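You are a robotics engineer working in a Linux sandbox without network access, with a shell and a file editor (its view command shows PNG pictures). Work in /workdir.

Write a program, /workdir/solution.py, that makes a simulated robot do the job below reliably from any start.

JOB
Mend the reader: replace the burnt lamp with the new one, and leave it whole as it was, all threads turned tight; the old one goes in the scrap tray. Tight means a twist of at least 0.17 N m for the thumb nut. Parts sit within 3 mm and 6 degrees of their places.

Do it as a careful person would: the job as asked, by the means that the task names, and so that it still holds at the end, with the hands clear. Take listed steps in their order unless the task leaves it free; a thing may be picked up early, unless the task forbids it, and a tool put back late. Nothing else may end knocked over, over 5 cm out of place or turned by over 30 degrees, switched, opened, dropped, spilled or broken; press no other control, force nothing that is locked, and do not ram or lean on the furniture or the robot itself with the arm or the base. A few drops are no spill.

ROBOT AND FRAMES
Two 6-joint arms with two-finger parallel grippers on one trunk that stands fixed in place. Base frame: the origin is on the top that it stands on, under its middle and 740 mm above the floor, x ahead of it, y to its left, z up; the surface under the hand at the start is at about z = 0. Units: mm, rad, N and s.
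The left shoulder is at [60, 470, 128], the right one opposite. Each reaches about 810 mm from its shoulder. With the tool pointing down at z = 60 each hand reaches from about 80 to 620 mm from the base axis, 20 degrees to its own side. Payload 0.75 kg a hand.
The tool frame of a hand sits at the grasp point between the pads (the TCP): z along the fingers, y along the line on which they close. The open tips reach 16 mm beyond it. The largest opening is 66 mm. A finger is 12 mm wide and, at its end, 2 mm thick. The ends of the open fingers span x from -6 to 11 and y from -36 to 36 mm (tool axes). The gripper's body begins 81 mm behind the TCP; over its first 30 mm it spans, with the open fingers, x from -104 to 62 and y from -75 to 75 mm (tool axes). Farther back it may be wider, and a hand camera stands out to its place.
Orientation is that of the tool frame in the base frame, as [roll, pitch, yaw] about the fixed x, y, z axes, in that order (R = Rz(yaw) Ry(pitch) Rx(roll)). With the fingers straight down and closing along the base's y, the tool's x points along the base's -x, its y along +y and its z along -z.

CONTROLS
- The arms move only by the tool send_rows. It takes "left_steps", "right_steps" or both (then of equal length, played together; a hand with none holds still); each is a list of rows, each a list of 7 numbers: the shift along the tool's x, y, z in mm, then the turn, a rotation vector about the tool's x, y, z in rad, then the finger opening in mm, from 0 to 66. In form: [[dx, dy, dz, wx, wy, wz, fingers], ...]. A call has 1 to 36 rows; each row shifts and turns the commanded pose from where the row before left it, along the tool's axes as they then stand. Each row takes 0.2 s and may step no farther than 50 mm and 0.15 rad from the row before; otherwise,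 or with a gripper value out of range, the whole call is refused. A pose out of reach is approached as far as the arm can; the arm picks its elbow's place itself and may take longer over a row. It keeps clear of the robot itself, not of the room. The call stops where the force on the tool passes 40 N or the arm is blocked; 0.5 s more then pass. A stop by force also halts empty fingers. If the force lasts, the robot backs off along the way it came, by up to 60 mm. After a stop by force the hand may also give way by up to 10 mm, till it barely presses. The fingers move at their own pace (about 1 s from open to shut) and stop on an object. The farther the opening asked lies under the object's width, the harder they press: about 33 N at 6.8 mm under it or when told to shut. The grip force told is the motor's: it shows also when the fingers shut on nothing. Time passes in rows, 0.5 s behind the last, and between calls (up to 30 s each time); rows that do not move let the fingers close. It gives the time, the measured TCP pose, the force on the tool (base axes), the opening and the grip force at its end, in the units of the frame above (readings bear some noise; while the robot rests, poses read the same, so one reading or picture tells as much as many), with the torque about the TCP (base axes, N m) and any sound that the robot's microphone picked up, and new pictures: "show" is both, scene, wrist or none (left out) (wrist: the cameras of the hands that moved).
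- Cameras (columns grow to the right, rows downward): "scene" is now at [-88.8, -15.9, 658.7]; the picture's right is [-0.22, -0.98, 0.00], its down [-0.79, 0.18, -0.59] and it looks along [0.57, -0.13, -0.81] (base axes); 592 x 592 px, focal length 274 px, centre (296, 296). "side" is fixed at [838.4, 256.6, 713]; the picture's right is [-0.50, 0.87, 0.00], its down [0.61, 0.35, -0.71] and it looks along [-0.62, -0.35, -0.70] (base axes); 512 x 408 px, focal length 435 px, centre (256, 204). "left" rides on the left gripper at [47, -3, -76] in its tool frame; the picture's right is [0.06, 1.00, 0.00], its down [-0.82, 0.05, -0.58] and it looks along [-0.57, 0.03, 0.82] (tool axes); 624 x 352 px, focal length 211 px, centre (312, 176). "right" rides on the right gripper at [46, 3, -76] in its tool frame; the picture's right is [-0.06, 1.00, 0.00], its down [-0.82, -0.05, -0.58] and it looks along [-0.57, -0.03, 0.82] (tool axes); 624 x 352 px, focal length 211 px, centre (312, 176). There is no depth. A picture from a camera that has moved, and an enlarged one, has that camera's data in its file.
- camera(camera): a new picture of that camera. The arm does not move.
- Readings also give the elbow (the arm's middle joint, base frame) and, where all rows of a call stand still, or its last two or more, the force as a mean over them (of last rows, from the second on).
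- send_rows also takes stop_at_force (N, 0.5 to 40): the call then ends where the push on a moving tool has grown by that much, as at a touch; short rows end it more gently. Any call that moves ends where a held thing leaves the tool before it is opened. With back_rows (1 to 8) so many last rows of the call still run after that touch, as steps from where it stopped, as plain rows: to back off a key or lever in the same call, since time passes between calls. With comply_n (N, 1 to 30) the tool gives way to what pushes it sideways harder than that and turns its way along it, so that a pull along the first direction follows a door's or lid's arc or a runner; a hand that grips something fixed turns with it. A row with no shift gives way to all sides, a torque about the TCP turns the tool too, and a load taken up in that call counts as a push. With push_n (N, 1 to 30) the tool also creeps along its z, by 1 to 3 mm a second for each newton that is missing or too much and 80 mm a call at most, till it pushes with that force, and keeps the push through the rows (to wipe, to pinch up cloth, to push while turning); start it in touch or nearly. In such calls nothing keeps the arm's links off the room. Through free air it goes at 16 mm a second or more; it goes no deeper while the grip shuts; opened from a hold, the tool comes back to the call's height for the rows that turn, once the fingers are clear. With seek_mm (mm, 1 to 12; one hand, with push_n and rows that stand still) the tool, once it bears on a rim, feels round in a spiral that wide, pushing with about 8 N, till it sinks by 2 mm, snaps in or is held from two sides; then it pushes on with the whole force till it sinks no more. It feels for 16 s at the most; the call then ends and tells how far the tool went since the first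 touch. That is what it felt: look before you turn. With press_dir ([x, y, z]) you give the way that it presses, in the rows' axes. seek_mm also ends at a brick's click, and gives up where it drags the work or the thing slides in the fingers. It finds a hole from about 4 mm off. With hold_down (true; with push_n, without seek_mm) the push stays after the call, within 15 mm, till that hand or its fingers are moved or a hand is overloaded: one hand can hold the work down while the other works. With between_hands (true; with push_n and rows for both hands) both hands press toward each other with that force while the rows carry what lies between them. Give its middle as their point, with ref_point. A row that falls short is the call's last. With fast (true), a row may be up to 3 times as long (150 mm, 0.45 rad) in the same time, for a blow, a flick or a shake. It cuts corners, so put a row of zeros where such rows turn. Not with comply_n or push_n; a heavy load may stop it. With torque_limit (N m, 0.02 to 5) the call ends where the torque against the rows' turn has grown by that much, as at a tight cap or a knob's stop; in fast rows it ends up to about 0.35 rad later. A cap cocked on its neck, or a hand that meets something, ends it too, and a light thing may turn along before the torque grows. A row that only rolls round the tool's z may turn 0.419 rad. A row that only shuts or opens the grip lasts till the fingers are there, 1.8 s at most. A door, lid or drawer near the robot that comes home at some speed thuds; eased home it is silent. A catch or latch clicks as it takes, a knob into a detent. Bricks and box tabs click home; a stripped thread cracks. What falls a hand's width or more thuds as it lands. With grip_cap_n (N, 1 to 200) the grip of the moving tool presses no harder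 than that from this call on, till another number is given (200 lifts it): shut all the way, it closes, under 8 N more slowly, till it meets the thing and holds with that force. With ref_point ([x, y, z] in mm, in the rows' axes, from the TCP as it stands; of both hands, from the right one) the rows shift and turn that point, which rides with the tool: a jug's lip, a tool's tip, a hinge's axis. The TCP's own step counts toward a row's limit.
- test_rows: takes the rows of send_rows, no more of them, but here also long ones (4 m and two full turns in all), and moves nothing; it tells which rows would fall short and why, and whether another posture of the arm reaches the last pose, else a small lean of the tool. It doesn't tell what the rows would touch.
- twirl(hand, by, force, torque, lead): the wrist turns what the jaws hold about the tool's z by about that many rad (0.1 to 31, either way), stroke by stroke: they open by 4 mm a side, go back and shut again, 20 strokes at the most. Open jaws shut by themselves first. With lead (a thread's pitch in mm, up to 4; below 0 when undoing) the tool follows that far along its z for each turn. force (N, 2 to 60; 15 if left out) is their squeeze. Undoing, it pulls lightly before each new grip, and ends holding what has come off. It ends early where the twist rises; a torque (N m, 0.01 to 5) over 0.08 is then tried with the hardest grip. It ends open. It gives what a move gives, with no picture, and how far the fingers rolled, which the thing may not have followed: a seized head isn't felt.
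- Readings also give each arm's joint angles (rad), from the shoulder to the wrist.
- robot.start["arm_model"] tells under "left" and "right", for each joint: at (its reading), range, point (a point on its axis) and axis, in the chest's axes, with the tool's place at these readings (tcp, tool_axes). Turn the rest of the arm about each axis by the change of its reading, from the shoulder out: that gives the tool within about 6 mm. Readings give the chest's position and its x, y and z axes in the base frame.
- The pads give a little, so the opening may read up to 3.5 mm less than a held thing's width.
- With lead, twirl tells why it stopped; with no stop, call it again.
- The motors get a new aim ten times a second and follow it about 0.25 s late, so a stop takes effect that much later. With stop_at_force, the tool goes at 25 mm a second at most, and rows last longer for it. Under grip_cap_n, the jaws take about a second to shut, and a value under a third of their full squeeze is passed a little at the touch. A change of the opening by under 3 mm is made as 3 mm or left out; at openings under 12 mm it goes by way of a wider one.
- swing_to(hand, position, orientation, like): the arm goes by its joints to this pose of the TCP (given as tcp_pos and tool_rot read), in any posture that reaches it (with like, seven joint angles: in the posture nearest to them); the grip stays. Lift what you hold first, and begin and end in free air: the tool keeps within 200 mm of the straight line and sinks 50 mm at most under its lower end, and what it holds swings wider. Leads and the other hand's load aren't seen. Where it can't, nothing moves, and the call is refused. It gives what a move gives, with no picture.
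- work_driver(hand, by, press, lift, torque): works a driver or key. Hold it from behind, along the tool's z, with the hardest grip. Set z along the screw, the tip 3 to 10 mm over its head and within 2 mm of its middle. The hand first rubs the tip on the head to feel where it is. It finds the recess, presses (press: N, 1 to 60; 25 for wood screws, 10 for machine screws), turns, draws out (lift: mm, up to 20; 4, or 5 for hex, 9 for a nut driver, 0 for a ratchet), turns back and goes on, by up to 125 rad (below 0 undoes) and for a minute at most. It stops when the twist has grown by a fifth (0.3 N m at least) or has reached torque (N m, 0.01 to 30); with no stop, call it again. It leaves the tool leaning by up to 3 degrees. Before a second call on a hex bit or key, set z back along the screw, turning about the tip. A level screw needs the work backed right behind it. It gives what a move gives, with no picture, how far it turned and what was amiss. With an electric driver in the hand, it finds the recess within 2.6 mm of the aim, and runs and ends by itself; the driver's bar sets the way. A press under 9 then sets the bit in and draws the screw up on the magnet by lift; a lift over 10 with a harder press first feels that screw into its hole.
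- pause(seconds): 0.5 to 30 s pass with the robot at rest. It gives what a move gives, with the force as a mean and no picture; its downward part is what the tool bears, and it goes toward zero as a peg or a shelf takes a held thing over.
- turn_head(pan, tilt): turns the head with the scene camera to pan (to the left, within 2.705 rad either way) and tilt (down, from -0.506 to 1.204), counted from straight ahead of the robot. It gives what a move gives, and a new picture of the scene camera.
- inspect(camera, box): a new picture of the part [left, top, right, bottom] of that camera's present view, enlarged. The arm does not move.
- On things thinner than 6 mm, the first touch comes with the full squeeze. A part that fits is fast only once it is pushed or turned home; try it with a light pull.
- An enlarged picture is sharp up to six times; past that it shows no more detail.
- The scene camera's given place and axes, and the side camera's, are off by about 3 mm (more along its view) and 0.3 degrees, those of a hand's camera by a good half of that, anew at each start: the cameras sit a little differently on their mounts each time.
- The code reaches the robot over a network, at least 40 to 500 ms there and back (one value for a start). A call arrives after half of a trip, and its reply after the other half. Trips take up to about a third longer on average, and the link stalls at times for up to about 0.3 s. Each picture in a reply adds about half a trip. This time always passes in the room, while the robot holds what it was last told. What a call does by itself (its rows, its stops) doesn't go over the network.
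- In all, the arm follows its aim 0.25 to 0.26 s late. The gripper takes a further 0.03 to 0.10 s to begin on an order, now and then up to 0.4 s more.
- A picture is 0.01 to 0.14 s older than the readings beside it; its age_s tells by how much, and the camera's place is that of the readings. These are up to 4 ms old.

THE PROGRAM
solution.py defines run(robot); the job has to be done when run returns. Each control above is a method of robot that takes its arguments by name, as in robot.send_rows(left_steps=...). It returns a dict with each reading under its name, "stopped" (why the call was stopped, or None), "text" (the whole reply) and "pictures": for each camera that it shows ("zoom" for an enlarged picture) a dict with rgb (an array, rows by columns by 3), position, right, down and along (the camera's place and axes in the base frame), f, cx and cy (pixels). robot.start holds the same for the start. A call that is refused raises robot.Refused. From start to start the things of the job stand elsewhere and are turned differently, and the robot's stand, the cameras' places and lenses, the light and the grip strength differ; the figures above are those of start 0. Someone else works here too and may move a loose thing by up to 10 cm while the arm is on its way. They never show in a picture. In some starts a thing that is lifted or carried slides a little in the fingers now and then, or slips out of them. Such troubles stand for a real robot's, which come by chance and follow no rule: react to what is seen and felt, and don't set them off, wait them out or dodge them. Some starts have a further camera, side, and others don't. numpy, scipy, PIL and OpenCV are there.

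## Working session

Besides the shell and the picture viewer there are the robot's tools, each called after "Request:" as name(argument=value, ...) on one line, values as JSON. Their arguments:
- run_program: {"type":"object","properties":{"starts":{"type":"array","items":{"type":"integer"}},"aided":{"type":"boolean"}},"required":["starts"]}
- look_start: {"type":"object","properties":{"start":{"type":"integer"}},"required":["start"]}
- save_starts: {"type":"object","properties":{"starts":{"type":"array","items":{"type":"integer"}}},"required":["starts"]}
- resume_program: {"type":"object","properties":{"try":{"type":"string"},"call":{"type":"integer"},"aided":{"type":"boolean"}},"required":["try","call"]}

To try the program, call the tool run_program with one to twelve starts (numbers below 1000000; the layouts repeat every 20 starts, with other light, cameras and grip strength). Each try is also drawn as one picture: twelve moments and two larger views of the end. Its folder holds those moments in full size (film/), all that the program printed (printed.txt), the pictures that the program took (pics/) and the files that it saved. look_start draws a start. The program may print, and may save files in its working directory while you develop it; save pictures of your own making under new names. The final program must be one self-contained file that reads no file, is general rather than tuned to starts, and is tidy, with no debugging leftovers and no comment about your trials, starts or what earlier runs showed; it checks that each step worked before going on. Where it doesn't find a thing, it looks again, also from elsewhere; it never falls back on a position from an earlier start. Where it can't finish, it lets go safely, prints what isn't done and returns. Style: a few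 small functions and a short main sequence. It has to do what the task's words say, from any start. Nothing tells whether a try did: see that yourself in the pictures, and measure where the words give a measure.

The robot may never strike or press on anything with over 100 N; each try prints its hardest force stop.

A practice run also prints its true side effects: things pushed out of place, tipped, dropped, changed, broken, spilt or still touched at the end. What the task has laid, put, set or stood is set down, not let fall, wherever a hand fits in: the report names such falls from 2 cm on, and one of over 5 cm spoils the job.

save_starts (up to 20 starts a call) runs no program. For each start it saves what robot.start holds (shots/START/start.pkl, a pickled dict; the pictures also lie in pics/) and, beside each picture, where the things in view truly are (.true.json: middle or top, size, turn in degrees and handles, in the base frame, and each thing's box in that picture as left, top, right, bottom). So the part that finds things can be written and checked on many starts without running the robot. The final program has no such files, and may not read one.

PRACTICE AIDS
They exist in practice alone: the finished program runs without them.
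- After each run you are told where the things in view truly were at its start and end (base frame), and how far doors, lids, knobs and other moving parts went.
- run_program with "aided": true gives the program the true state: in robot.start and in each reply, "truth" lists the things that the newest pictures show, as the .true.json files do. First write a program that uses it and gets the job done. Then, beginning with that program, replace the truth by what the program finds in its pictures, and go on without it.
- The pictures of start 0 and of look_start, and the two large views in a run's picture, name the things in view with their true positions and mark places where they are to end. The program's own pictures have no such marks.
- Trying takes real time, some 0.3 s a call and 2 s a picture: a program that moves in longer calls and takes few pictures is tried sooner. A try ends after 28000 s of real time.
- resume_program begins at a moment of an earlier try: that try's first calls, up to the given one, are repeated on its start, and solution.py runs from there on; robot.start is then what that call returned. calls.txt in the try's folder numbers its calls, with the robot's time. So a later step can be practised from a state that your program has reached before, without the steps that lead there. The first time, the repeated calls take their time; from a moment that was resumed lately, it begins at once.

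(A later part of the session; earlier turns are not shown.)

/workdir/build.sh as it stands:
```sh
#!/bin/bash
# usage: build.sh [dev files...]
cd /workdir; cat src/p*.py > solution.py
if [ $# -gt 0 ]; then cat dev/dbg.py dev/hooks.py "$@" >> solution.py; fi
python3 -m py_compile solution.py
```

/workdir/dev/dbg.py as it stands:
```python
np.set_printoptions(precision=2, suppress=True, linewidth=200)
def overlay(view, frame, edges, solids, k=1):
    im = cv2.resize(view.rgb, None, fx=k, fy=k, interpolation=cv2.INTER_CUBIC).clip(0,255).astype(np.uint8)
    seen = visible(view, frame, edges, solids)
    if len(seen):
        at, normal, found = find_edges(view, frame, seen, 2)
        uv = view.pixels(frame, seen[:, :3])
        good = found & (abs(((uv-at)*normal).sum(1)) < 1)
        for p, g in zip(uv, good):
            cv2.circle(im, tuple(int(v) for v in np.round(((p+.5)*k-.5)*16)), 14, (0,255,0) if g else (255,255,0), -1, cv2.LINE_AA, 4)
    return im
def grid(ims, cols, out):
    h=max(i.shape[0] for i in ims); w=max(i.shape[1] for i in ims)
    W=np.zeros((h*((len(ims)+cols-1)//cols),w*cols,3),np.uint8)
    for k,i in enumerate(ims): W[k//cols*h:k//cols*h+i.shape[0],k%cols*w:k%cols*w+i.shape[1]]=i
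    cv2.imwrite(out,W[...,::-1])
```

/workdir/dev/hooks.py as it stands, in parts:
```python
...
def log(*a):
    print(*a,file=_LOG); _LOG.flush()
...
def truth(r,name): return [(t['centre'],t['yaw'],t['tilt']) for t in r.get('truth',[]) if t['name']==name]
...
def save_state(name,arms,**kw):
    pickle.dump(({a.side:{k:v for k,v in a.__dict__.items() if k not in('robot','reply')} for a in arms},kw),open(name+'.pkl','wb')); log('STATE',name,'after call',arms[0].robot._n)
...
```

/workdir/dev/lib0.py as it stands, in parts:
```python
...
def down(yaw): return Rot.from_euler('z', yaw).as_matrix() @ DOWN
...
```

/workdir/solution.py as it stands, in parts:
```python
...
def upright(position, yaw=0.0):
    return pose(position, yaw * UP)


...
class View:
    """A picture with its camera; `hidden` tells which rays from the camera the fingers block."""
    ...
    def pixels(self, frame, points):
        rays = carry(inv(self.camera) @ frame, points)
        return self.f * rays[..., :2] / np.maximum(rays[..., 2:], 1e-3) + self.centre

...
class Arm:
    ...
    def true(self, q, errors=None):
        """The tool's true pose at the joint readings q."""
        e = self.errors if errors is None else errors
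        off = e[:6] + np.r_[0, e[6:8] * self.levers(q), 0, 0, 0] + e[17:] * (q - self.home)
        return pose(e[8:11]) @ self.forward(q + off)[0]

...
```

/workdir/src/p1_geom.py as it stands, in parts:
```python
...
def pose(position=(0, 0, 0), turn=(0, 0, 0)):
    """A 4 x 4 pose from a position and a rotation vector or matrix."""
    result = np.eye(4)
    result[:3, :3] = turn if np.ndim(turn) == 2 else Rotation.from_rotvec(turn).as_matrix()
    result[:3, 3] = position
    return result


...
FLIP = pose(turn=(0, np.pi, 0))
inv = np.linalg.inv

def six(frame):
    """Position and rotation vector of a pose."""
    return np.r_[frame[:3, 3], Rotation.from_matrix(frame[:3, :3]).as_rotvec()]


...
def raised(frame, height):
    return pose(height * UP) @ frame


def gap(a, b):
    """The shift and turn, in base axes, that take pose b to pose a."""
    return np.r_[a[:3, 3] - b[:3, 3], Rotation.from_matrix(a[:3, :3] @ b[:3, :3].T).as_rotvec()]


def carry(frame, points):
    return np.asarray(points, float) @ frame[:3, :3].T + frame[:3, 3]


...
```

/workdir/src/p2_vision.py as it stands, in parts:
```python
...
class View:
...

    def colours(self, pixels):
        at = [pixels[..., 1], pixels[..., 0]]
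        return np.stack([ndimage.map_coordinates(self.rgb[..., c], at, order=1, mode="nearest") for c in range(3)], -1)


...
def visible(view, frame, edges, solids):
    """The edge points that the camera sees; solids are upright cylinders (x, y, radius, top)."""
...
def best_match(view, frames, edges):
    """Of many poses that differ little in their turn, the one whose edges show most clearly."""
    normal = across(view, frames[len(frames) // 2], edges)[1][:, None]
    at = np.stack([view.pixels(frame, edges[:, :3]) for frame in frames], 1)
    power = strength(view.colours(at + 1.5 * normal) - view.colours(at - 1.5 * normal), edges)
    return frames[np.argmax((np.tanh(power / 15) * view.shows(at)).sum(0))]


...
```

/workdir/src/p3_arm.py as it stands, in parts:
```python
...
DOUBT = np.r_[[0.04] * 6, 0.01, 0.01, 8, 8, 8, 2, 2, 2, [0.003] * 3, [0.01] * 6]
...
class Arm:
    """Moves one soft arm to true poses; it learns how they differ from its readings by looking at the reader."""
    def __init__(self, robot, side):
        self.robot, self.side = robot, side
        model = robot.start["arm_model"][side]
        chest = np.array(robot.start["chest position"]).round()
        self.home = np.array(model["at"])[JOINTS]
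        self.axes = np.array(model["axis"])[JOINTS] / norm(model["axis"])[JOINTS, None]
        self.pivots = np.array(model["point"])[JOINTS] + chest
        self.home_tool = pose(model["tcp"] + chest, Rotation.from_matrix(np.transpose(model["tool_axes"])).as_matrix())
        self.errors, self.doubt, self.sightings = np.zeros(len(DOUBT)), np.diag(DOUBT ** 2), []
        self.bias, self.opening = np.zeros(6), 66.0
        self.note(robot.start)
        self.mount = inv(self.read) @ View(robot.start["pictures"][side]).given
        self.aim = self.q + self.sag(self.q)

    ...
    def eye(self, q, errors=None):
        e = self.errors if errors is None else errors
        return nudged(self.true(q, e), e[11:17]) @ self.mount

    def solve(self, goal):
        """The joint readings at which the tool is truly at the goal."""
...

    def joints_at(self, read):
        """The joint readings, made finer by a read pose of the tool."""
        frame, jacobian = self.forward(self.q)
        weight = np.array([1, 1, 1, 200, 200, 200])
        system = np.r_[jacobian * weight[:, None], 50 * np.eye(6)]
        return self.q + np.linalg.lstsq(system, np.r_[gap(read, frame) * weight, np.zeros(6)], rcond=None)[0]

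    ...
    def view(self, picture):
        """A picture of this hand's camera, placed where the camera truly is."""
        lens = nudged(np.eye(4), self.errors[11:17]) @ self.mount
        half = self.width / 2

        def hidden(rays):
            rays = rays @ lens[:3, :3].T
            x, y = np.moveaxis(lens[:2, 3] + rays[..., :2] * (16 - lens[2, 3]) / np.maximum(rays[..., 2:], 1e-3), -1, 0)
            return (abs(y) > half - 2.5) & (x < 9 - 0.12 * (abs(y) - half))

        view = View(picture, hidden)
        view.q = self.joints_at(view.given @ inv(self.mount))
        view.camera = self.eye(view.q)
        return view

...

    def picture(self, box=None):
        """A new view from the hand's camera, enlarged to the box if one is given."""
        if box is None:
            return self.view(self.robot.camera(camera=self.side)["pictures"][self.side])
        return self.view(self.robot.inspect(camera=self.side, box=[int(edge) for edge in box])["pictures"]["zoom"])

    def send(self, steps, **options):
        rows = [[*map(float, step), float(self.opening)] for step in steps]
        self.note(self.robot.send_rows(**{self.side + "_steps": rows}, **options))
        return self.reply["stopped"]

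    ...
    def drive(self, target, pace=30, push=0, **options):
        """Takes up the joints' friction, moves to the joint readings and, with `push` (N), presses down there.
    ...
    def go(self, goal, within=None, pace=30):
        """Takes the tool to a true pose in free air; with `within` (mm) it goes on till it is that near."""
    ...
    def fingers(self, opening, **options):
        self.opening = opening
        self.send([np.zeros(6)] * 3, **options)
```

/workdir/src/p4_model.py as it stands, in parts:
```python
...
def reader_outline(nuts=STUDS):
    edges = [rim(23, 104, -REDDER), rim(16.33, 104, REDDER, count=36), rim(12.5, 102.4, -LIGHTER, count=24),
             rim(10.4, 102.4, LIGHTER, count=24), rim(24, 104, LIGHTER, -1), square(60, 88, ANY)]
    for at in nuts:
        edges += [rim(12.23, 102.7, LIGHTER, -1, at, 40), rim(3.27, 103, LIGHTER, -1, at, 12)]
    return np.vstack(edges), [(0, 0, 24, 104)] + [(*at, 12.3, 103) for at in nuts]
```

```bash
cd /workdir && ./build.sh && cat > /tmp/a.py <<'EOF'
import pickle,numpy as np,sys,types,json
sys.path.insert(0,'.')
from solution import *
ims=[]
for s in (13,3,2,16,0,18):
    st=pickle.load(open(f'shots/{s}/start.pkl','rb'))
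    th=[t for t in json.load(open(f'shots/{s}/pics/000_scene.true.json'))['things'] if t['name']=='leaflet'][0]
    print(s,th['centre'],th['yaw'],th['size'],list(st['pictures']))
    if 'side' not in st['pictures']: continue
    F=upright([*th['centre'][:2],0],np.radians(th['yaw']+90))
    for cam in ('side','scene'):
        v=View(st['pictures'][cam]); im=cv2.resize(st['pictures'][cam]['rgb'],None,fx=2,fy=2,interpolation=cv2.INTER_CUBIC)
        for lean,col in ((15,(255,0,0)),(20,(0,255,0)),(25,(0,0,255)),(30,(255,255,0))):
            d=265*np.tan(np.radians(lean))
            P=v.pixels(F,[[-96,-210,0],[-96+d,-210,265],[-96+d,210,265],[-96,210,0]])
            cv2.polylines(im,[np.int32((P+.5)*2)],True,col,1,cv2.LINE_AA)
        c=np.int32(v.pixels(F,[[0,0,100]])[0]*2); x0=int(np.clip(c[0]-400,0,im.shape[1]-800)); y0=int(np.clip(c[1]-250,0,im.shape[0]-500))
        ims.append(im[y0:y0+500,x0:x0+800])
cv2.imwrite('pics/m.png',np.vstack([np.hstack(ims[i:i+2]) for i in (0,2)])[...,::-1])
print([ (s,[t['yaw'] for t in json.load(open(f'shots/{s}/pics/000_scene.true.json'))['things'] if t['name']=='leaflet']) for s in range(20)])
EOF
python3 /tmp/a.py
```

```text
13 [457.0, 175.0, 133.0] -90.0 [420.0, 193.0, 265.0] ['scene', 'right', 'left', 'side']
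3 [483.0, 101.0, 133.0] -89.0 [420.0, 193.0, 265.0] ['scene', 'right', 'left', 'side']
2 [559.0, 0.0, 133.0] -90.0 [420.0, 193.0, 265.0] ['scene', 'right', 'left', 'side']
16 [490.0, 110.0, 133.0] -91.0 [420.0, 193.0, 265.0] ['scene', 'right', 'left', 'side']
0 [599.0, 60.0, 133.0] -92.0 [420.0, 193.0, 265.0] ['scene', 'right', 'left', 'side']
18 [498.0, 64.0, 133.0] -93.0 [420.0, 193.0, 265.0] ['scene', 'right', 'left', 'side']
[(0, [-92.0]), (1, [-92.0]), (2, [-90.0]), (3, [-89.0]), (4, [-88.0]), (5, [-90.0]), (6, [-90.0]), (7, [-88.0]), (8, [-88.0]), (9, [-91.0]), (10, [-86.0]), (11, [-90.0]), (12, [-91.0]), (13, [-90.0]), (14, [-91.0]), (15, [-84.0]), (16, [-91.0]), (17, [-87.0]), (18, [-93.0]), (19, [-86.0])]
```

View /workdir/pics/m.png

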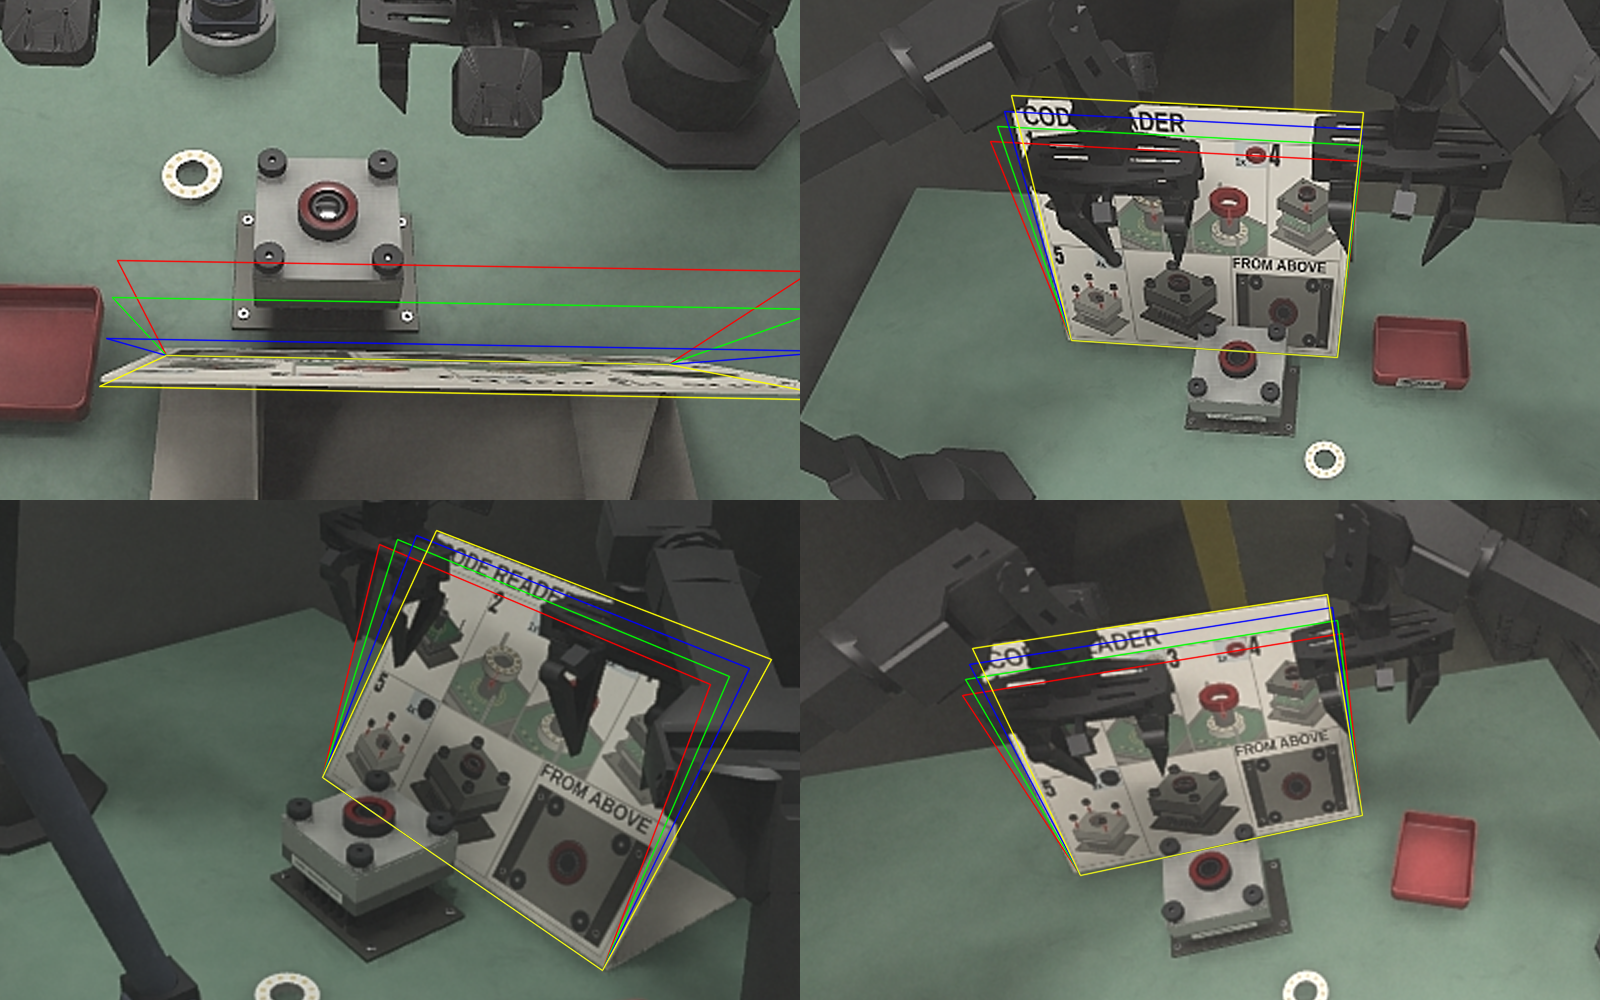

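```bash
cd /workdir && python3 - <<'EOF'
s=open('src/p3_arm.py').read()
old=s[s.index('        def hidden(rays):'):s.index('        view = View(picture, hidden)')]
new='''        def hidden(rays):
            rays = rays @ lens[:3, :3].T
            to_tips = (16 - lens[2, 3]) / np.maximum(rays[..., 2], 1e-3)
            x = lens[0, 3] + rays[..., 0] * to_tips
            y = lens[1, 3] + rays[..., 1] * np.minimum(to_tips, (lens[0, 3] + 14) / np.maximum(-rays[..., 0], 1e-3))
            return (abs(y) > half - 2.5) & (x < 9 - 0.12 * (abs(y) - half))

'''
s=s.replace(old,new)
old=s[s.index('    def picture(self'):s.index('    def send(self')]
new='''    def picture(self, frame=None, points=None):
        """A new view from the hand's camera; given points of a thing, it is enlarged to show them."""
        if frame is None:
            return self.view(self.robot.camera(camera=self.side)["pictures"][self.side])
        self.whole.camera = self.eye(self.q)
        return self.view(self.whole.enlarged(self.robot, self.side, frame, points))

'''
s=s.replace(old,new)
s=s.replace('''        self.mount = inv(self.read) @ View(robot.start["pictures"][side]).given
''','''        self.whole = View(robot.start["pictures"][side])
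        self.mount = inv(self.read) @ self.whole.given
''')
s=s.replace('''    def joints_at(self, read):''','''    def reach(self, z):
        """How far out from the shoulder the tool works with ease at that height, pointing down."""
        return np.sqrt(590 ** 2 - (z + 200 - self.pivots[1, 2]) ** 2)

    def outward(self, position):
        """How far out from the shoulder a place lies, and in which direction."""
        x, y = position[:2] - self.pivots[1, :2]
        return np.hypot(x, y), np.arctan2(y, x)

    def joints_at(self, read):''')
open('src/p3_arm.py','w').write(s)
s=open('src/p2_vision.py').read()
s=s.replace('''    def colours(self, pixels):''','''    def enlarged(self, robot, camera, frame, points):
        """A new picture of the part of this view that holds the points."""
        at, size = self.pixels(frame, points[:, :3]), np.array(self.rgb.shape[1::-1])
        span = np.minimum(size, size * max(((np.ptp(at, axis=0) + 24) / size).max(), 1 / 6))
        corner = np.clip((at.min(0) + at.max(0) - span) / 2, 0, size - span)
        return robot.inspect(camera=camera, box=[int(edge) for edge in (*corner, *(corner + span))])["pictures"]["zoom"]

    def colours(self, pixels):''')
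open('src/p2_vision.py','w').write(s)
s=open('src/p1_geom.py').read()
s=s.replace('''def six(frame):''','''def hand_at(position, yaw=0.0):
    """The pose of a tool that points down."""
    return upright(position, yaw) @ FLIP


def six(frame):''')
open('src/p1_geom.py','w').write(s)
EOF
cat > dev/e12.py <<'EOF'
def viewpoint(arm, centre, ahead, aside, z, turn):
    heading = arm.outward(centre)[1]
    spot = carry(upright(centre, heading), [ahead, aside, z])
    distance, heading = arm.outward(spot)
    spot = carry(upright(spot, heading), [min(0, arm.reach(z) - distance), 0, 0])
    return hand_at(spot, heading + turn)
def calibrate(arm, F):
    E,S=reader_outline(); c=F[:3,3]
    for k,place in enumerate([(-20,0,200,0),(0,0,170,1.4),(0,0,170,-1.4),(50,50,160,0.8),(50,-50,160,-0.8),(-70,0,160,0)]):
        arm.go(viewpoint(arm,c,*place)); b=arm.tool
        v=arm.picture(); g=np.arange(-40,41,2) if k==0 else np.arange(-10,11,2)
        s1=arm.calibrate(v,F,E,S,(8,6,4,3,2,2) if k==0 else (5,4,3,2,2),best_match(v,[pose([x,y,0])@F for x in g for y in g],visible(v,F,E,S)))
        v2=arm.picture(F,E); s2=arm.calibrate(v2,F,E,S,(3,2,2))
        v2.camera=arm.eye(v2.q); IMS.append(overlay(v2,F,E,S))
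        log(arm.side,k,s1,s2,gap(arm.tool,b)[:3])
    log(arm.errors/DOUBT)
IMS=[]
def run(robot):
    L,R=Arm(robot,'left'),Arm(robot,'right')
    c=np.array(truth(robot.start,'reader cover')[0][0])*[1,1,0]; F=pose(c)
    D={}
    R.go(hand_at([250,-320,260]))
    for A,s in ((L,1),(R,-1)):
        calibrate(A,F)
        A.go(hand_at([230,s*330,120],-s*0.7))
        for w in (66,30):
            A.fingers(w)
            D[A.side,w]=[A.width]+[A.whole.enlarged(robot,A.side,A.whole.camera@inv(A.mount),np.array([[0,y,16]])) for y in (-w/2,w/2)]
        A.fingers(0)
        p=c+[0,47,104] if s==1 else np.array([290,-60*0-280,16])
        A.go(hand_at(p+[0,0,50],-s*1.57 if s==1 else 0.7)); A.go(hand_at(p+[0,0,8],-s*1.57 if s==1 else 0.7),1)
        for dz,push in ((2,0),(0,0),(-2,0),(-4,0),(-4,4),(-4,8)):
            A.drive(A.solve(hand_at(p+[0,0,dz],-s*1.57 if s==1 else 0.7)),2,push); st(A,f'touch {dz} {push}')
        A.go(raised(A.tool,100)); A.fingers(66); A.go(hand_at([250,s*320,260]))
    grid(IMS,3,'cal.png'); pickle.dump(D,open('tips.pkl','wb')); save_state('s1',[L,R],c=c)
EOF
./build.sh dev/e12.py
```

```text
(no output)
```

Request:
run_program(starts=[0,1,5,4], aided=true)

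```text
start 0: the program crashed; ended at 157 s after 82 calls; force stops 0; side effects: none; picture: runs/014_start0/film.png
truly, at the start (base frame, mm): new lamp middle [137.0, -154.0, 6.0], turned 14.0 degrees; reader cover middle [330.0, 100.0, 81.0], turned -90.0 degrees; thumb nut middle [283.0, 147.0, 95.0], turned -90.0 degrees; thumb nut middle [377.0, 147.0, 95.0], turned -90.0 degrees; thumb nut middle [283.0, 53.0, 95.0], turned -90.0 degrees; thumb nut middle [377.0, 53.0, 95.0], turned -90.0 degrees; scrap top [420.0, -160.0, 4.0], turned -90.0 degrees; scrap tray middle [420.0, -160.0, 15.0], turned -90.0 degrees; leaflet middle [599.0, 60.0, 133.0], turned -92.0 degrees
truly, at the end (base frame, mm): new lamp middle [137.0, -154.0, 6.0], turned 14.0 degrees; reader cover middle [330.0, 100.0, 81.0], turned -90.0 degrees; thumb nut middle [283.0, 147.0, 95.0], turned -90.0 degrees; thumb nut middle [377.0, 147.0, 95.0], turned -90.0 degrees; thumb nut middle [283.0, 53.0, 95.0], turned -90.0 degrees; thumb nut middle [377.0, 53.0, 95.0], turned -90.0 degrees; scrap top [420.0, -160.0, 4.0], turned -90.0 degrees; scrap tray middle [420.0, -160.0, 15.0], turned -90.0 degrees
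Traceback (most recent call last):
  File "solution.py", line 483, in run
    grid(IMS,3,'cal.png'); pickle.dump(D,open('tips.pkl','wb')); save_state('s1',[L,R],c=c)
                                                                 ~~~~~~~~~~^^^^^^^^^^^^^^^^
  File "solution.py", line 443, in save_state
    pickle.dump(({a.side:{k:v for k,v in a.__dict__.items() if k not in('robot','reply')} for a in arms},kw),open(name+'.pkl','wb')); log('STATE',name,'after call',arms[0].robot._n)
    ~~~~~~~~~~~^^^^^^^^^^^^^^^^^^^^^^^^^^^^^^^^^^^^^^^^^^^^^^^^^^^^^^^^^^^^^^^^^^^^^^^^^^^^^^^^^^^^^^^^^^^^^^^^^^^^^^^^^^^^^^^^^^^^^
_pickle.PicklingError: Can't pickle <class '<run_path>.View'>: import of module '<run_path>' failed

start 1: the program crashed; ended at 148 s after 79 calls; force stops 0; side effects: none; picture: runs/014_start1/film.png
truly, at the start (base frame, mm): new lamp middle [115.0, -112.0, 6.0], turned -85.0 degrees; reader cover middle [280.0, 100.0, 81.0], turned -90.0 degrees; thumb nut middle [233.0, 147.0, 95.0], turned -90.0 degrees; thumb nut middle [327.0, 147.0, 95.0], turned -90.0 degrees; thumb nut middle [233.0, 53.0, 95.0], turned -90.0 degrees; thumb nut middle [327.0, 53.0, 95.0], turned -90.0 degrees; scrap top [370.0, -160.0, 4.0], turned -90.0 degrees; scrap tray middle [370.0, -160.0, 15.0], turned -90.0 degrees; leaflet middle [532.0, 145.0, 133.0], turned -92.0 degrees
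truly, at the end (base frame, mm): new lamp middle [115.0, -112.0, 6.0], turned -85.0 degrees; reader cover middle [280.0, 100.0, 81.0], turned -90.0 degrees; thumb nut middle [233.0, 147.0, 95.0], turned -90.0 degrees; thumb nut middle [327.0, 147.0, 95.0], turned -90.0 degrees; thumb nut middle [233.0, 53.0, 95.0], turned -90.0 degrees; thumb nut middle [327.0, 53.0, 95.0], turned -90.0 degrees; scrap top [370.0, -160.0, 4.0], turned -90.0 degrees; scrap tray middle [370.0, -160.0, 15.0], turned -90.0 degrees; leaflet middle [532.0, 145.0, 133.0], turned -92.0 degrees
Traceback (most recent call last):
  File "solution.py", line 483, in run
    grid(IMS,3,'cal.png'); pickle.dump(D,open('tips.pkl','wb')); save_state('s1',[L,R],c=c)
                                                                 ~~~~~~~~~~^^^^^^^^^^^^^^^^
  File "solution.py", line 443, in save_state
    pickle.dump(({a.side:{k:v for k,v in a.__dict__.items() if k not in('robot','reply')} for a in arms},kw),open(name+'.pkl','wb')); log('STATE',name,'after call',arms[0].robot._n)
    ~~~~~~~~~~~^^^^^^^^^^^^^^^^^^^^^^^^^^^^^^^^^^^^^^^^^^^^^^^^^^^^^^^^^^^^^^^^^^^^^^^^^^^^^^^^^^^^^^^^^^^^^^^^^^^^^^^^^^^^^^^^^^^^^
_pickle.PicklingError: Can't pickle <class '<run_path>.View'>: import of module '<run_path>' failed

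start 5: the program crashed; ended at 163 s after 75 calls; force stops 0; side effects: none; picture: runs/014_start5/film.png
truly, at the start (base frame, mm): new lamp middle [152.0, -84.0, 6.0], turned 115.0 degrees; reader cover middle [280.0, 50.0, 81.0], turned -90.0 degrees; thumb nut middle [233.0, 97.0, 95.0], turned -90.0 degrees; thumb nut middle [327.0, 97.0, 95.0], turned -90.0 degrees; thumb nut middle [233.0, 3.0, 95.0], turned -90.0 degrees; thumb nut middle [327.0, 3.0, 95.0], turned -90.0 degrees; scrap top [352.0, -135.0, 4.0], turned 33.0 degrees; scrap tray middle [352.0, -135.0, 15.0], turned 33.0 degrees; leaflet middle [559.0, 50.0, 133.0], turned -90.0 degrees
truly, at the end (base frame, mm): new lamp middle [152.0, -84.0, 6.0], turned 115.0 degrees; reader cover middle [280.0, 50.0, 81.0], turned -90.0 degrees; thumb nut middle [233.0, 97.0, 95.0], turned -90.0 degrees; thumb nut middle [327.0, 97.0, 95.0], turned -90.0 degrees; thumb nut middle [233.0, 3.0, 95.0], turned -90.0 degrees; thumb nut middle [327.0, 3.0, 95.0], turned -90.0 degrees; scrap top [352.0, -135.0, 4.0], turned 33.0 degrees; scrap tray middle [352.0, -135.0, 15.0], turned 33.0 degrees; leaflet middle [559.0, 50.0, 133.0], turned -90.0 degrees
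Traceback (most recent call last):
  File "solution.py", line 483, in run
    grid(IMS,3,'cal.png'); pickle.dump(D,open('tips.pkl','wb')); save_state('s1',[L,R],c=c)
                                                                 ~~~~~~~~~~^^^^^^^^^^^^^^^^
  File "solution.py", line 443, in save_state
    pickle.dump(({a.side:{k:v for k,v in a.__dict__.items() if k not in('robot','reply')} for a in arms},kw),open(name+'.pkl','wb')); log('STATE',name,'after call',arms[0].robot._n)
    ~~~~~~~~~~~^^^^^^^^^^^^^^^^^^^^^^^^^^^^^^^^^^^^^^^^^^^^^^^^^^^^^^^^^^^^^^^^^^^^^^^^^^^^^^^^^^^^^^^^^^^^^^^^^^^^^^^^^^^^^^^^^^^^^
_pickle.PicklingError: Can't pickle <class '<run_path>.View'>: import of module '<run_path>' failed

start 4: the program crashed; ended at 166 s after 77 calls; force stops 1, the hardest at 43 N; side effects: none; picture: runs/014_start4/film.png
truly, at the start (base frame, mm): new lamp middle [231.0, -73.0, 6.0], turned 88.0 degrees; reader cover middle [330.0, 50.0, 81.0], turned -90.0 degrees; thumb nut middle [283.0, 97.0, 95.0], turned -90.0 degrees; thumb nut middle [377.0, 97.0, 95.0], turned -90.0 degrees; thumb nut middle [283.0, 3.0, 95.0], turned -90.0 degrees; thumb nut middle [377.0, 3.0, 95.0], turned -90.0 degrees; scrap top [413.0, -128.0, 4.0], turned 172.0 degrees; scrap tray middle [413.0, -128.0, 15.0], turned 172.0 degrees; leaflet middle [608.0, 32.0, 133.0], turned -88.0 degrees
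truly, at the end (base frame, mm): new lamp middle [231.0, -73.0, 6.0], turned 88.0 degrees; reader cover middle [330.0, 50.0, 81.0], turned -90.0 degrees; thumb nut middle [283.0, 97.0, 95.0], turned -90.0 degrees; thumb nut middle [377.0, 97.0, 95.0], turned -90.0 degrees; thumb nut middle [283.0, 3.0, 95.0], turned -90.0 degrees; thumb nut middle [377.0, 3.0, 95.0], turned -90.0 degrees; scrap top [413.0, -128.0, 4.0], turned 172.0 degrees; scrap tray middle [413.0, -128.0, 15.0], turned 172.0 degrees
Traceback (most recent call last):
  File "solution.py", line 483, in run
    grid(IMS,3,'cal.png'); pickle.dump(D,open('tips.pkl','wb')); save_state('s1',[L,R],c=c)
                                                                 ~~~~~~~~~~^^^^^^^^^^^^^^^^
  File "solution.py", line 443, in save_state
    pickle.dump(({a.side:{k:v for k,v in a.__dict__.items() if k not in('robot','reply')} for a in arms},kw),open(name+'.pkl','wb')); log('STATE',name,'after call',arms[0].robot._n)
    ~~~~~~~~~~~^^^^^^^^^^^^^^^^^^^^^^^^^^^^^^^^^^^^^^^^^^^^^^^^^^^^^^^^^^^^^^^^^^^^^^^^^^^^^^^^^^^^^^^^^^^^^^^^^^^^^^^^^^^^^^^^^^^^^
_pickle.PicklingError: Can't pickle <class '<run_path>.View'>: import of module '<run_path>' failed
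```

```bash
cd /workdir; for s in 0 1 5 4; do grep -v '\] go' runs/014_start$s/log.txt | sed 's/T \[.*//' | cut -c1-170; done
```

```text
left 0 0.9730639730639731 0.9261744966442953 [-7.69 -0.39  5.75]
left 1 0.9346938775510204 0.9032258064516129 [ 0.95 -1.53 -0.51]
left 2 0.833976833976834 0.8076923076923077 [0.11 0.13 0.13]
left 3 0.8421052631578947 0.8421052631578947 [-0.14  0.34 -0.39]
left 4 0.875 0.875 [-0.14 -0.09  0.08]
left 5 0.9798387096774194 0.8709677419354839 [-0.12  0.06 -0.28]
[-0.55 -0.08 -0.23  1.88 -0.13  0.88 -0.1  -0.02 -0.46  0.44  0.06  1.12 -0.   -0.08  0.14 -0.09 -0.07  0.1   0.03 -0.1  -0.14 -0.12 -0.12]
[35] t=62.2 touch 2 0 left [329.01 146.56 107.6 ] [ -0.03  -0.35 -90.3 ] F [0.6, -0.7, 1.9] 
[36] t=64.0 touch 0 0 left [329.75 145.9  107.22] [ -0.04  -0.71 -90.28] F [-1.9, 1.4, 1.4] 
[37] t=65.9 touch -2 0 left [329.77 145.89 107.23] [ -0.13  -0.8  -90.27] F [-0.2, -2.2, 10.9] 
[38] t=68.0 touch -4 0 left [329.76 146.03 107.22] [ -0.05  -0.98 -90.1 ] F [-0.4, -2.2, 13.3] 
[39] t=70.5 touch -4 4 left [329.78 146.04 107.23] [ -0.15  -1.08 -90.09] F [-1.9, 2.3, 14.1] 
[40] t=73.2 touch -4 8 left [329.78 146.12 107.33] [ -0.14  -1.07 -90.09] F [-2.2, 2.0, 17.3] 
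right 0 0.9667774086378738 0.900990099009901 [ 4.32 -3.44 -2.61]
right 1 0.9516129032258065 0.9179487179487179 [ 2.46  3.14 -0.15]
right 2 0.8677248677248677 0.859375 [-0.13  0.03 -0.  ]
right 3 0.935064935064935 0.875 [ 0.24 -0.38 -0.6 ]
right 4 0.9597701149425287 0.9542857142857143 [ 0.47  0.18 -0.11]
right 5 0.9657794676806084 0.8669201520912547 [-0.01 -0.02  0.06]
[ 1.16  0.2   0.31 -3.23  0.76 -0.95 -0.25 -0.21  1.09  0.75  0.07  1.66  0.3  -0.52  0.04  1.41 -0.07  0.08 -0.33  0.47 -0.93  0.75 -0.  ]
[75] t=140.7 touch 2 0 right [ 289.97 -280.5    17.39] [-0.22  0.16 39.99] F [1.6, -0.2, 4.0] 
[76] t=142.2 touch 0 0 right [ 289.13 -279.54   15.65] [ 0.05  0.36 40.02] F [0.0, 0.6, 3.2] 
[77] t=144.0 touch -2 0 right [ 289.82 -280.2    13.39] [-0.19  0.33 40.45] F [0.3, -0.1, 2.6] 
[78] t=145.5 touch -4 0 right [ 289.3  -280.85   11.9 ] [-0.13  0.64 40.06] F [1.2, 1.0, 10.0] 
[79] t=147.2 touch -4 4 right [ 289.24 -280.84   12.12] [ 0.    0.24 39.99] F [4.4, 2.9, 2.1] 
[80] t=149.2 touch -4 8 right [ 289.15 -280.74   11.97] [-0.37  0.22 40.08] F [-3.8, -4.0, 10.1] 
left 0 0.972972972972973 0.8952702702702703 [-2.77 -5.25 -0.38]
left 1 0.930327868852459 0.8925619834710744 [-1.38  1.74 -0.43]
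left 2 0.8764940239043825 0.88 [ 0.2  -0.06  0.14]
left 3 0.9636363636363636 0.9636363636363636 [ 0.08 -0.2   0.38]
left 4 0.9147286821705426 0.9140625 [0.19 0.14 0.18]
left 5 0.9681274900398407 0.8804780876494024 [0.04 0.02 0.04]
[ 0.    0.15 -0.2   0.13 -0.38 -0.48  0.02 -0.14 -0.73  0.17 -0.06 -0.92  0.26  0.16 -0.19  0.17  0.04 -0.13  0.09  0.19  0.1   0.12 -0.  ]
[34] t=59.6 touch 2 0 left [279.53 147.33 107.1 ] [  0.13  -0.24 -89.78] F [0.2, -0.8, 3.1] 
[35] t=61.3 touch 0 0 left [278.93 146.84 103.96] [ -0.05   0.02 -89.88] F [-1.6, 0.4, 1.4] 
[36] t=63.0 touch -2 0 left [278.83 147.04 103.67] [ -0.05   0.03 -89.88] F [0.7, -3.8, 8.6] 
[37] t=64.7 touch -4 0 left [278.73 147.15 103.66] [ -0.05  -0.08 -89.88] F [-0.4, -2.9, 11.9] 
[38] t=66.6 touch -4 4 left [278.73 147.14 103.67] [ -0.13  -0.16 -89.88] F [-2.1, -0.6, 14.2] 
[39] t=68.7 touch -4 8 left [278.73 147.15 103.78] [  0.04  -0.34 -89.94] F [-1.0, 1.3, 16.5] 
right 0 0.9814814814814815 0.9296296296296296 [ 5.24  2.15 -5.14]
right 1 0.9526315789473684 0.9368421052631579 [-2.05  0.75 -0.11]
right 2 0.9246231155778895 0.95 [-0.01  0.13  0.29]
right 3 0.946524064171123 0.9247311827956989 [ 0.03 -0.24 -0.37]
right 4 0.9521276595744681 0.9468085106382979 [0.24 0.11 0.04]
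right 5 0.976 0.908 [ 0.02  0.01 -0.11]
[ 0.74  0.21  0.16 -2.23  0.18  1.5   0.1   0.01  0.33  0.59 -0.03 -0.19 -0.88 -0.06 -0.25  0.11  0.11  0.24 -0.22  0.28 -0.05  0.59 -0.06]
[72] t=132.8 touch 2 0 right [ 289.76 -280.92   18.13] [-0.2   0.22 40.17] F [0.7, 0.8, 2.6] 
[73] t=134.5 touch 0 0 right [ 290.56 -280.46   15.32] [-0.06 -0.04 40.34] F [1.2, -0.3, 3.1] 
[74] t=136.0 touch -2 0 right [ 289.73 -281.14   13.45] [-0.11 -0.09 40.21] F [-0.1, -0.2, 2.8] 
[75] t=137.5 touch -4 0 right [ 289.33 -281.28   12.37] [-0.17  0.21 40.2 ] F [-5.5, -4.6, 4.0] 
[76] t=139.2 touch -4 4 right [ 289.35 -281.26   12.29] [-0.22  0.17 39.97] F [-5.3, -5.1, 9.7] 
[77] t=141.1 touch -4 8 right [ 289.32 -281.17   12.19] [-0.14  0.26 40.48] F [-2.0, -1.1, 15.0] 
left 0 0.9225352112676056 0.8409893992932862 [5.65 8.44 0.2 ]
left 1 0.9227642276422764 0.8830645161290323 [-0.75  1.    0.02]
left 2 0.7865612648221344 0.7874015748031497 [-0.24  0.02  0.36]
left 3 0.8916666666666667 0.8991596638655462 [-0.15 -0.54  0.19]
left 4 0.972972972972973 0.972972972972973 [-0.45  0.35  0.02]
left 5 0.9801587301587301 0.8853754940711462 [ 0.03 -0.01  0.14]
[-0.11  0.1   0.06  0.26  1.19  0.43  0.03  0.03  1.2   0.15  0.37 -0.83  0.12  0.02 -0.25 -0.08 -0.03 -0.05 -0.29  0.05  0.06  0.26  0.01]
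[31] t=63.0 touch 2 0 left [279.47  96.57 106.33] [ -0.33   0.06 -90.11] F [1.4, -0.9, 2.8] 
[32] t=65.0 touch 0 0 left [280.    96.28 104.72] [ -0.19  -0.08 -90.1 ] F [2.0, -2.4, 9.4] 
[33] t=66.9 touch -2 0 left [279.99  96.28 104.68] [ -0.24  -0.3  -90.2 ] F [1.6, -4.2, 11.0] 
[34] t=69.0 touch -4 0 left [280.    96.39 104.65] [ -0.25  -0.48 -90.2 ] F [1.1, -2.1, 13.5] 
[35] t=71.5 touch -4 4 left [279.91  96.31 104.62] [ -0.11  -0.63 -90.24] F [-1.7, 1.7, 14.3] 
[36] t=74.3 touch -4 8 left [279.92  96.37 104.6 ] [ -0.38  -0.79 -90.02] F [-0.5, -0.1, 16.5] 
right 0 0.9601449275362319 0.92 [ 3.61 -4.81  2.68]
right 1 0.876 0.8690476190476191 [ 0.1   2.06 -0.13]
right 2 0.9233870967741935 0.912 [-0.02  0.05 -0.11]
right 3 0.9156626506024096 0.9036144578313253 [ 0.1   0.03 -0.01]
right 4 0.9230769230769231 0.8701923076923077 [ 0.08  0.   -0.12]
right 5 0.9714285714285714 0.8857142857142857 [0.17 0.48 0.35]
[ 0.23  0.01 -0.18 -0.83  0.56 -1.3   0.39  0.2   0.4   0.12  0.3   0.98 -0.39 -0.08  0.93 -0.12 -0.1  -0.18 -0.04  0.47 -0.01  0.18 -0.  ]
[68] t=142.9 touch 2 0 right [ 290.15 -280.45   18.24] [-0.   -0.08 39.85] F [-0.9, -3.1, 4.8] 
[69] t=144.7 touch 0 0 right [ 290.17 -280.45   18.23] [-0.01 -0.08 39.85] F [-2.8, -2.3, 11.6] 
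[70] t=146.9 touch -2 0 right [ 290.16 -280.45   18.13] [-0.01 -0.07 39.85] F [-3.9, -4.8, 18.0] 
[71] t=149.2 touch -4 0 right [ 290.16 -280.45   18.13] [-0.01 -0.07 39.85] F [-3.4, -4.0, 22.9] 
[72] t=151.6 touch -4 4 right [ 290.15 -280.45   18.02] [ 0.01 -0.13 39.85] F [-2.6, -2.7, 29.5] 
[73] t=154.4 touch -4 8 right [ 290.13 -280.45   18.02] [ 0.01 -0.14 39.96] F [-3.8, -3.2, 35.2] 
left 0 0.9491525423728814 0.9149659863945578 [-1.73 -3.08  0.59]
left 1 0.9354838709677419 0.8866396761133604 [-0.32  0.79  0.08]
left 2 0.7976190476190477 0.7896825396825397 [ 0.09 -0.18  0.08]
left 3 0.7933333333333333 0.7933333333333333 [ 0.16  0.79 -0.25]
left 4 0.8552631578947368 0.8543046357615894 [0.26 0.07 0.09]
left 5 0.9566929133858267 0.9015748031496063 [-0.21  0.37 -0.2 ]
[-0.02 -0.04 -0.17  0.   -0.11 -1.26  0.04 -0.08 -0.45 -0.08 -0.25 -0.39  0.14  0.02 -0.5  -0.29  0.1   0.2   0.19  0.35  0.04  0.29 -0.01]
[32] t=64.2 touch 2 0 left [329.66  98.46 106.02] [  0.07   0.23 -89.9 ] F [2.7, -2.7, 2.5] 
[33] t=66.1 touch 0 0 left [329.05  98.97 104.69] [  0.06   0.4  -89.9 ] F [0.5, 0.3, 1.6] 
[34] t=68.0 touch -2 0 left [329.06  98.96 103.7 ] [  0.14   0.32 -89.91] F [-0.5, 2.7, 4.2] 
[35] t=70.1 touch -4 0 left [329.06  98.96 103.7 ] [  0.14   0.32 -89.91] F [2.9, -2.2, 11.6] 
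[36] t=72.6 touch -4 4 left [329.07  99.04 103.72] [  0.12   0.01 -89.96] F [1.9, -2.0, 13.5] 
[37] t=75.2 touch -4 8 left [328.95  99.06 103.7 ] [  0.23   0.23 -89.96] F [-2.1, 4.9, 13.6] 
right 0 0.9630996309963099 0.9227941176470589 [-6.27  8.29  5.22]
right 1 0.8943089430894309 0.916 [ 1.23  2.2  -0.43]
right 2 0.9547511312217195 0.9230769230769231 [-0.4  -0.    0.38]
right 3 0.9095022624434389 0.9327354260089686 [0.22 0.41 0.2 ]
right 4 0.9054726368159204 0.9113300492610837 [-0.03 -0.05 -0.28]
right 5 0.9595141700404858 0.8629032258064516 [-0.68 -1.08 -0.83]
[ 0.22  0.08 -0.43 -0.92 -0.98  0.29  0.01 -0.15 -1.55  0.37  0.23  1.54 -0.03  0.16  0.19 -0.53  0.02  0.07  0.21  0.07 -0.13 -0.12 -0.02]
[70] t=146.1 touch 2 0 right [ 289.58 -280.56   21.1 ] [ 0.07  0.08 40.17] F [-7.4, -4.7, 15.6] 
[71] t=148.2 touch 0 0 right [ 289.58 -280.56   21.1 ] [ 0.07  0.08 40.17] F [-8.3, -5.6, 25.7] 
[72] t=150.4 touch -2 0 right [ 289.57 -280.66   20.97] [-0.03  0.09 40.18] F [-6.0, -5.0, 26.1] 
[73] t=152.9 touch -4 0 right [ 289.49 -280.71   21.01] [-0.09 -0.05 40.19] F [-6.5, -6.4, 34.6] 
[74] t=155.6 touch -4 4 right [ 289.46 -280.73   21.02] [-0.09 -0.06 40.19] F [-8.4, -6.1, 37.0] 
[75] t=158.3 touch -4 8 right [ 289.03 -279.15   21.04] [ 0.08 -0.23 40.41] F [1.2, 1.6, 1.0] 
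```

```bash
cd /workdir && cat > /tmp/a.py <<'EOF'
import pickle,numpy as np,sys,types,json
sys.path.insert(0,'.')
from solution import *
ims=[]
for s in (0,1):
    D=pickle.load(open(f'runs/014_start{s}/tips.pkl','rb'))
    for k,v in D.items():
        if k[1]==66 or s==0 and k[0]=='left':
            print(s,k,v[0],v[1]['f'],v[1]['cx'],v[1]['cy'],v[1]['rgb'].shape)
            ims+=[v[1]['rgb'],v[2]['rgb']]
W=np.vstack([np.hstack(ims[i:i+2]) for i in range(0,8,2)])
cv2.imwrite('pics/m.png',W[...,::-1])
EOF
cd /tmp && sed -i "s#'\.'#'/workdir'#; s#'runs#'/workdir/runs#; s#'pics#'/workdir/pics#" /tmp/a.py && python3 /tmp/a.py
```

```text
0 ('left', 66) 66.0 1264.2 732.0 392.0 (352, 624, 3)
0 ('left', 30) 29.9 1264.2 504.0 380.0 (352, 624, 3)
0 ('right', 66) 66.0 1257.0 711.7 340.1 (352, 624, 3)
1 ('left', 66) 66.0 1264.2 732.0 392.0 (352, 624, 3)
1 ('right', 66) 66.0 1264.2 714.0 338.0 (352, 624, 3)
```

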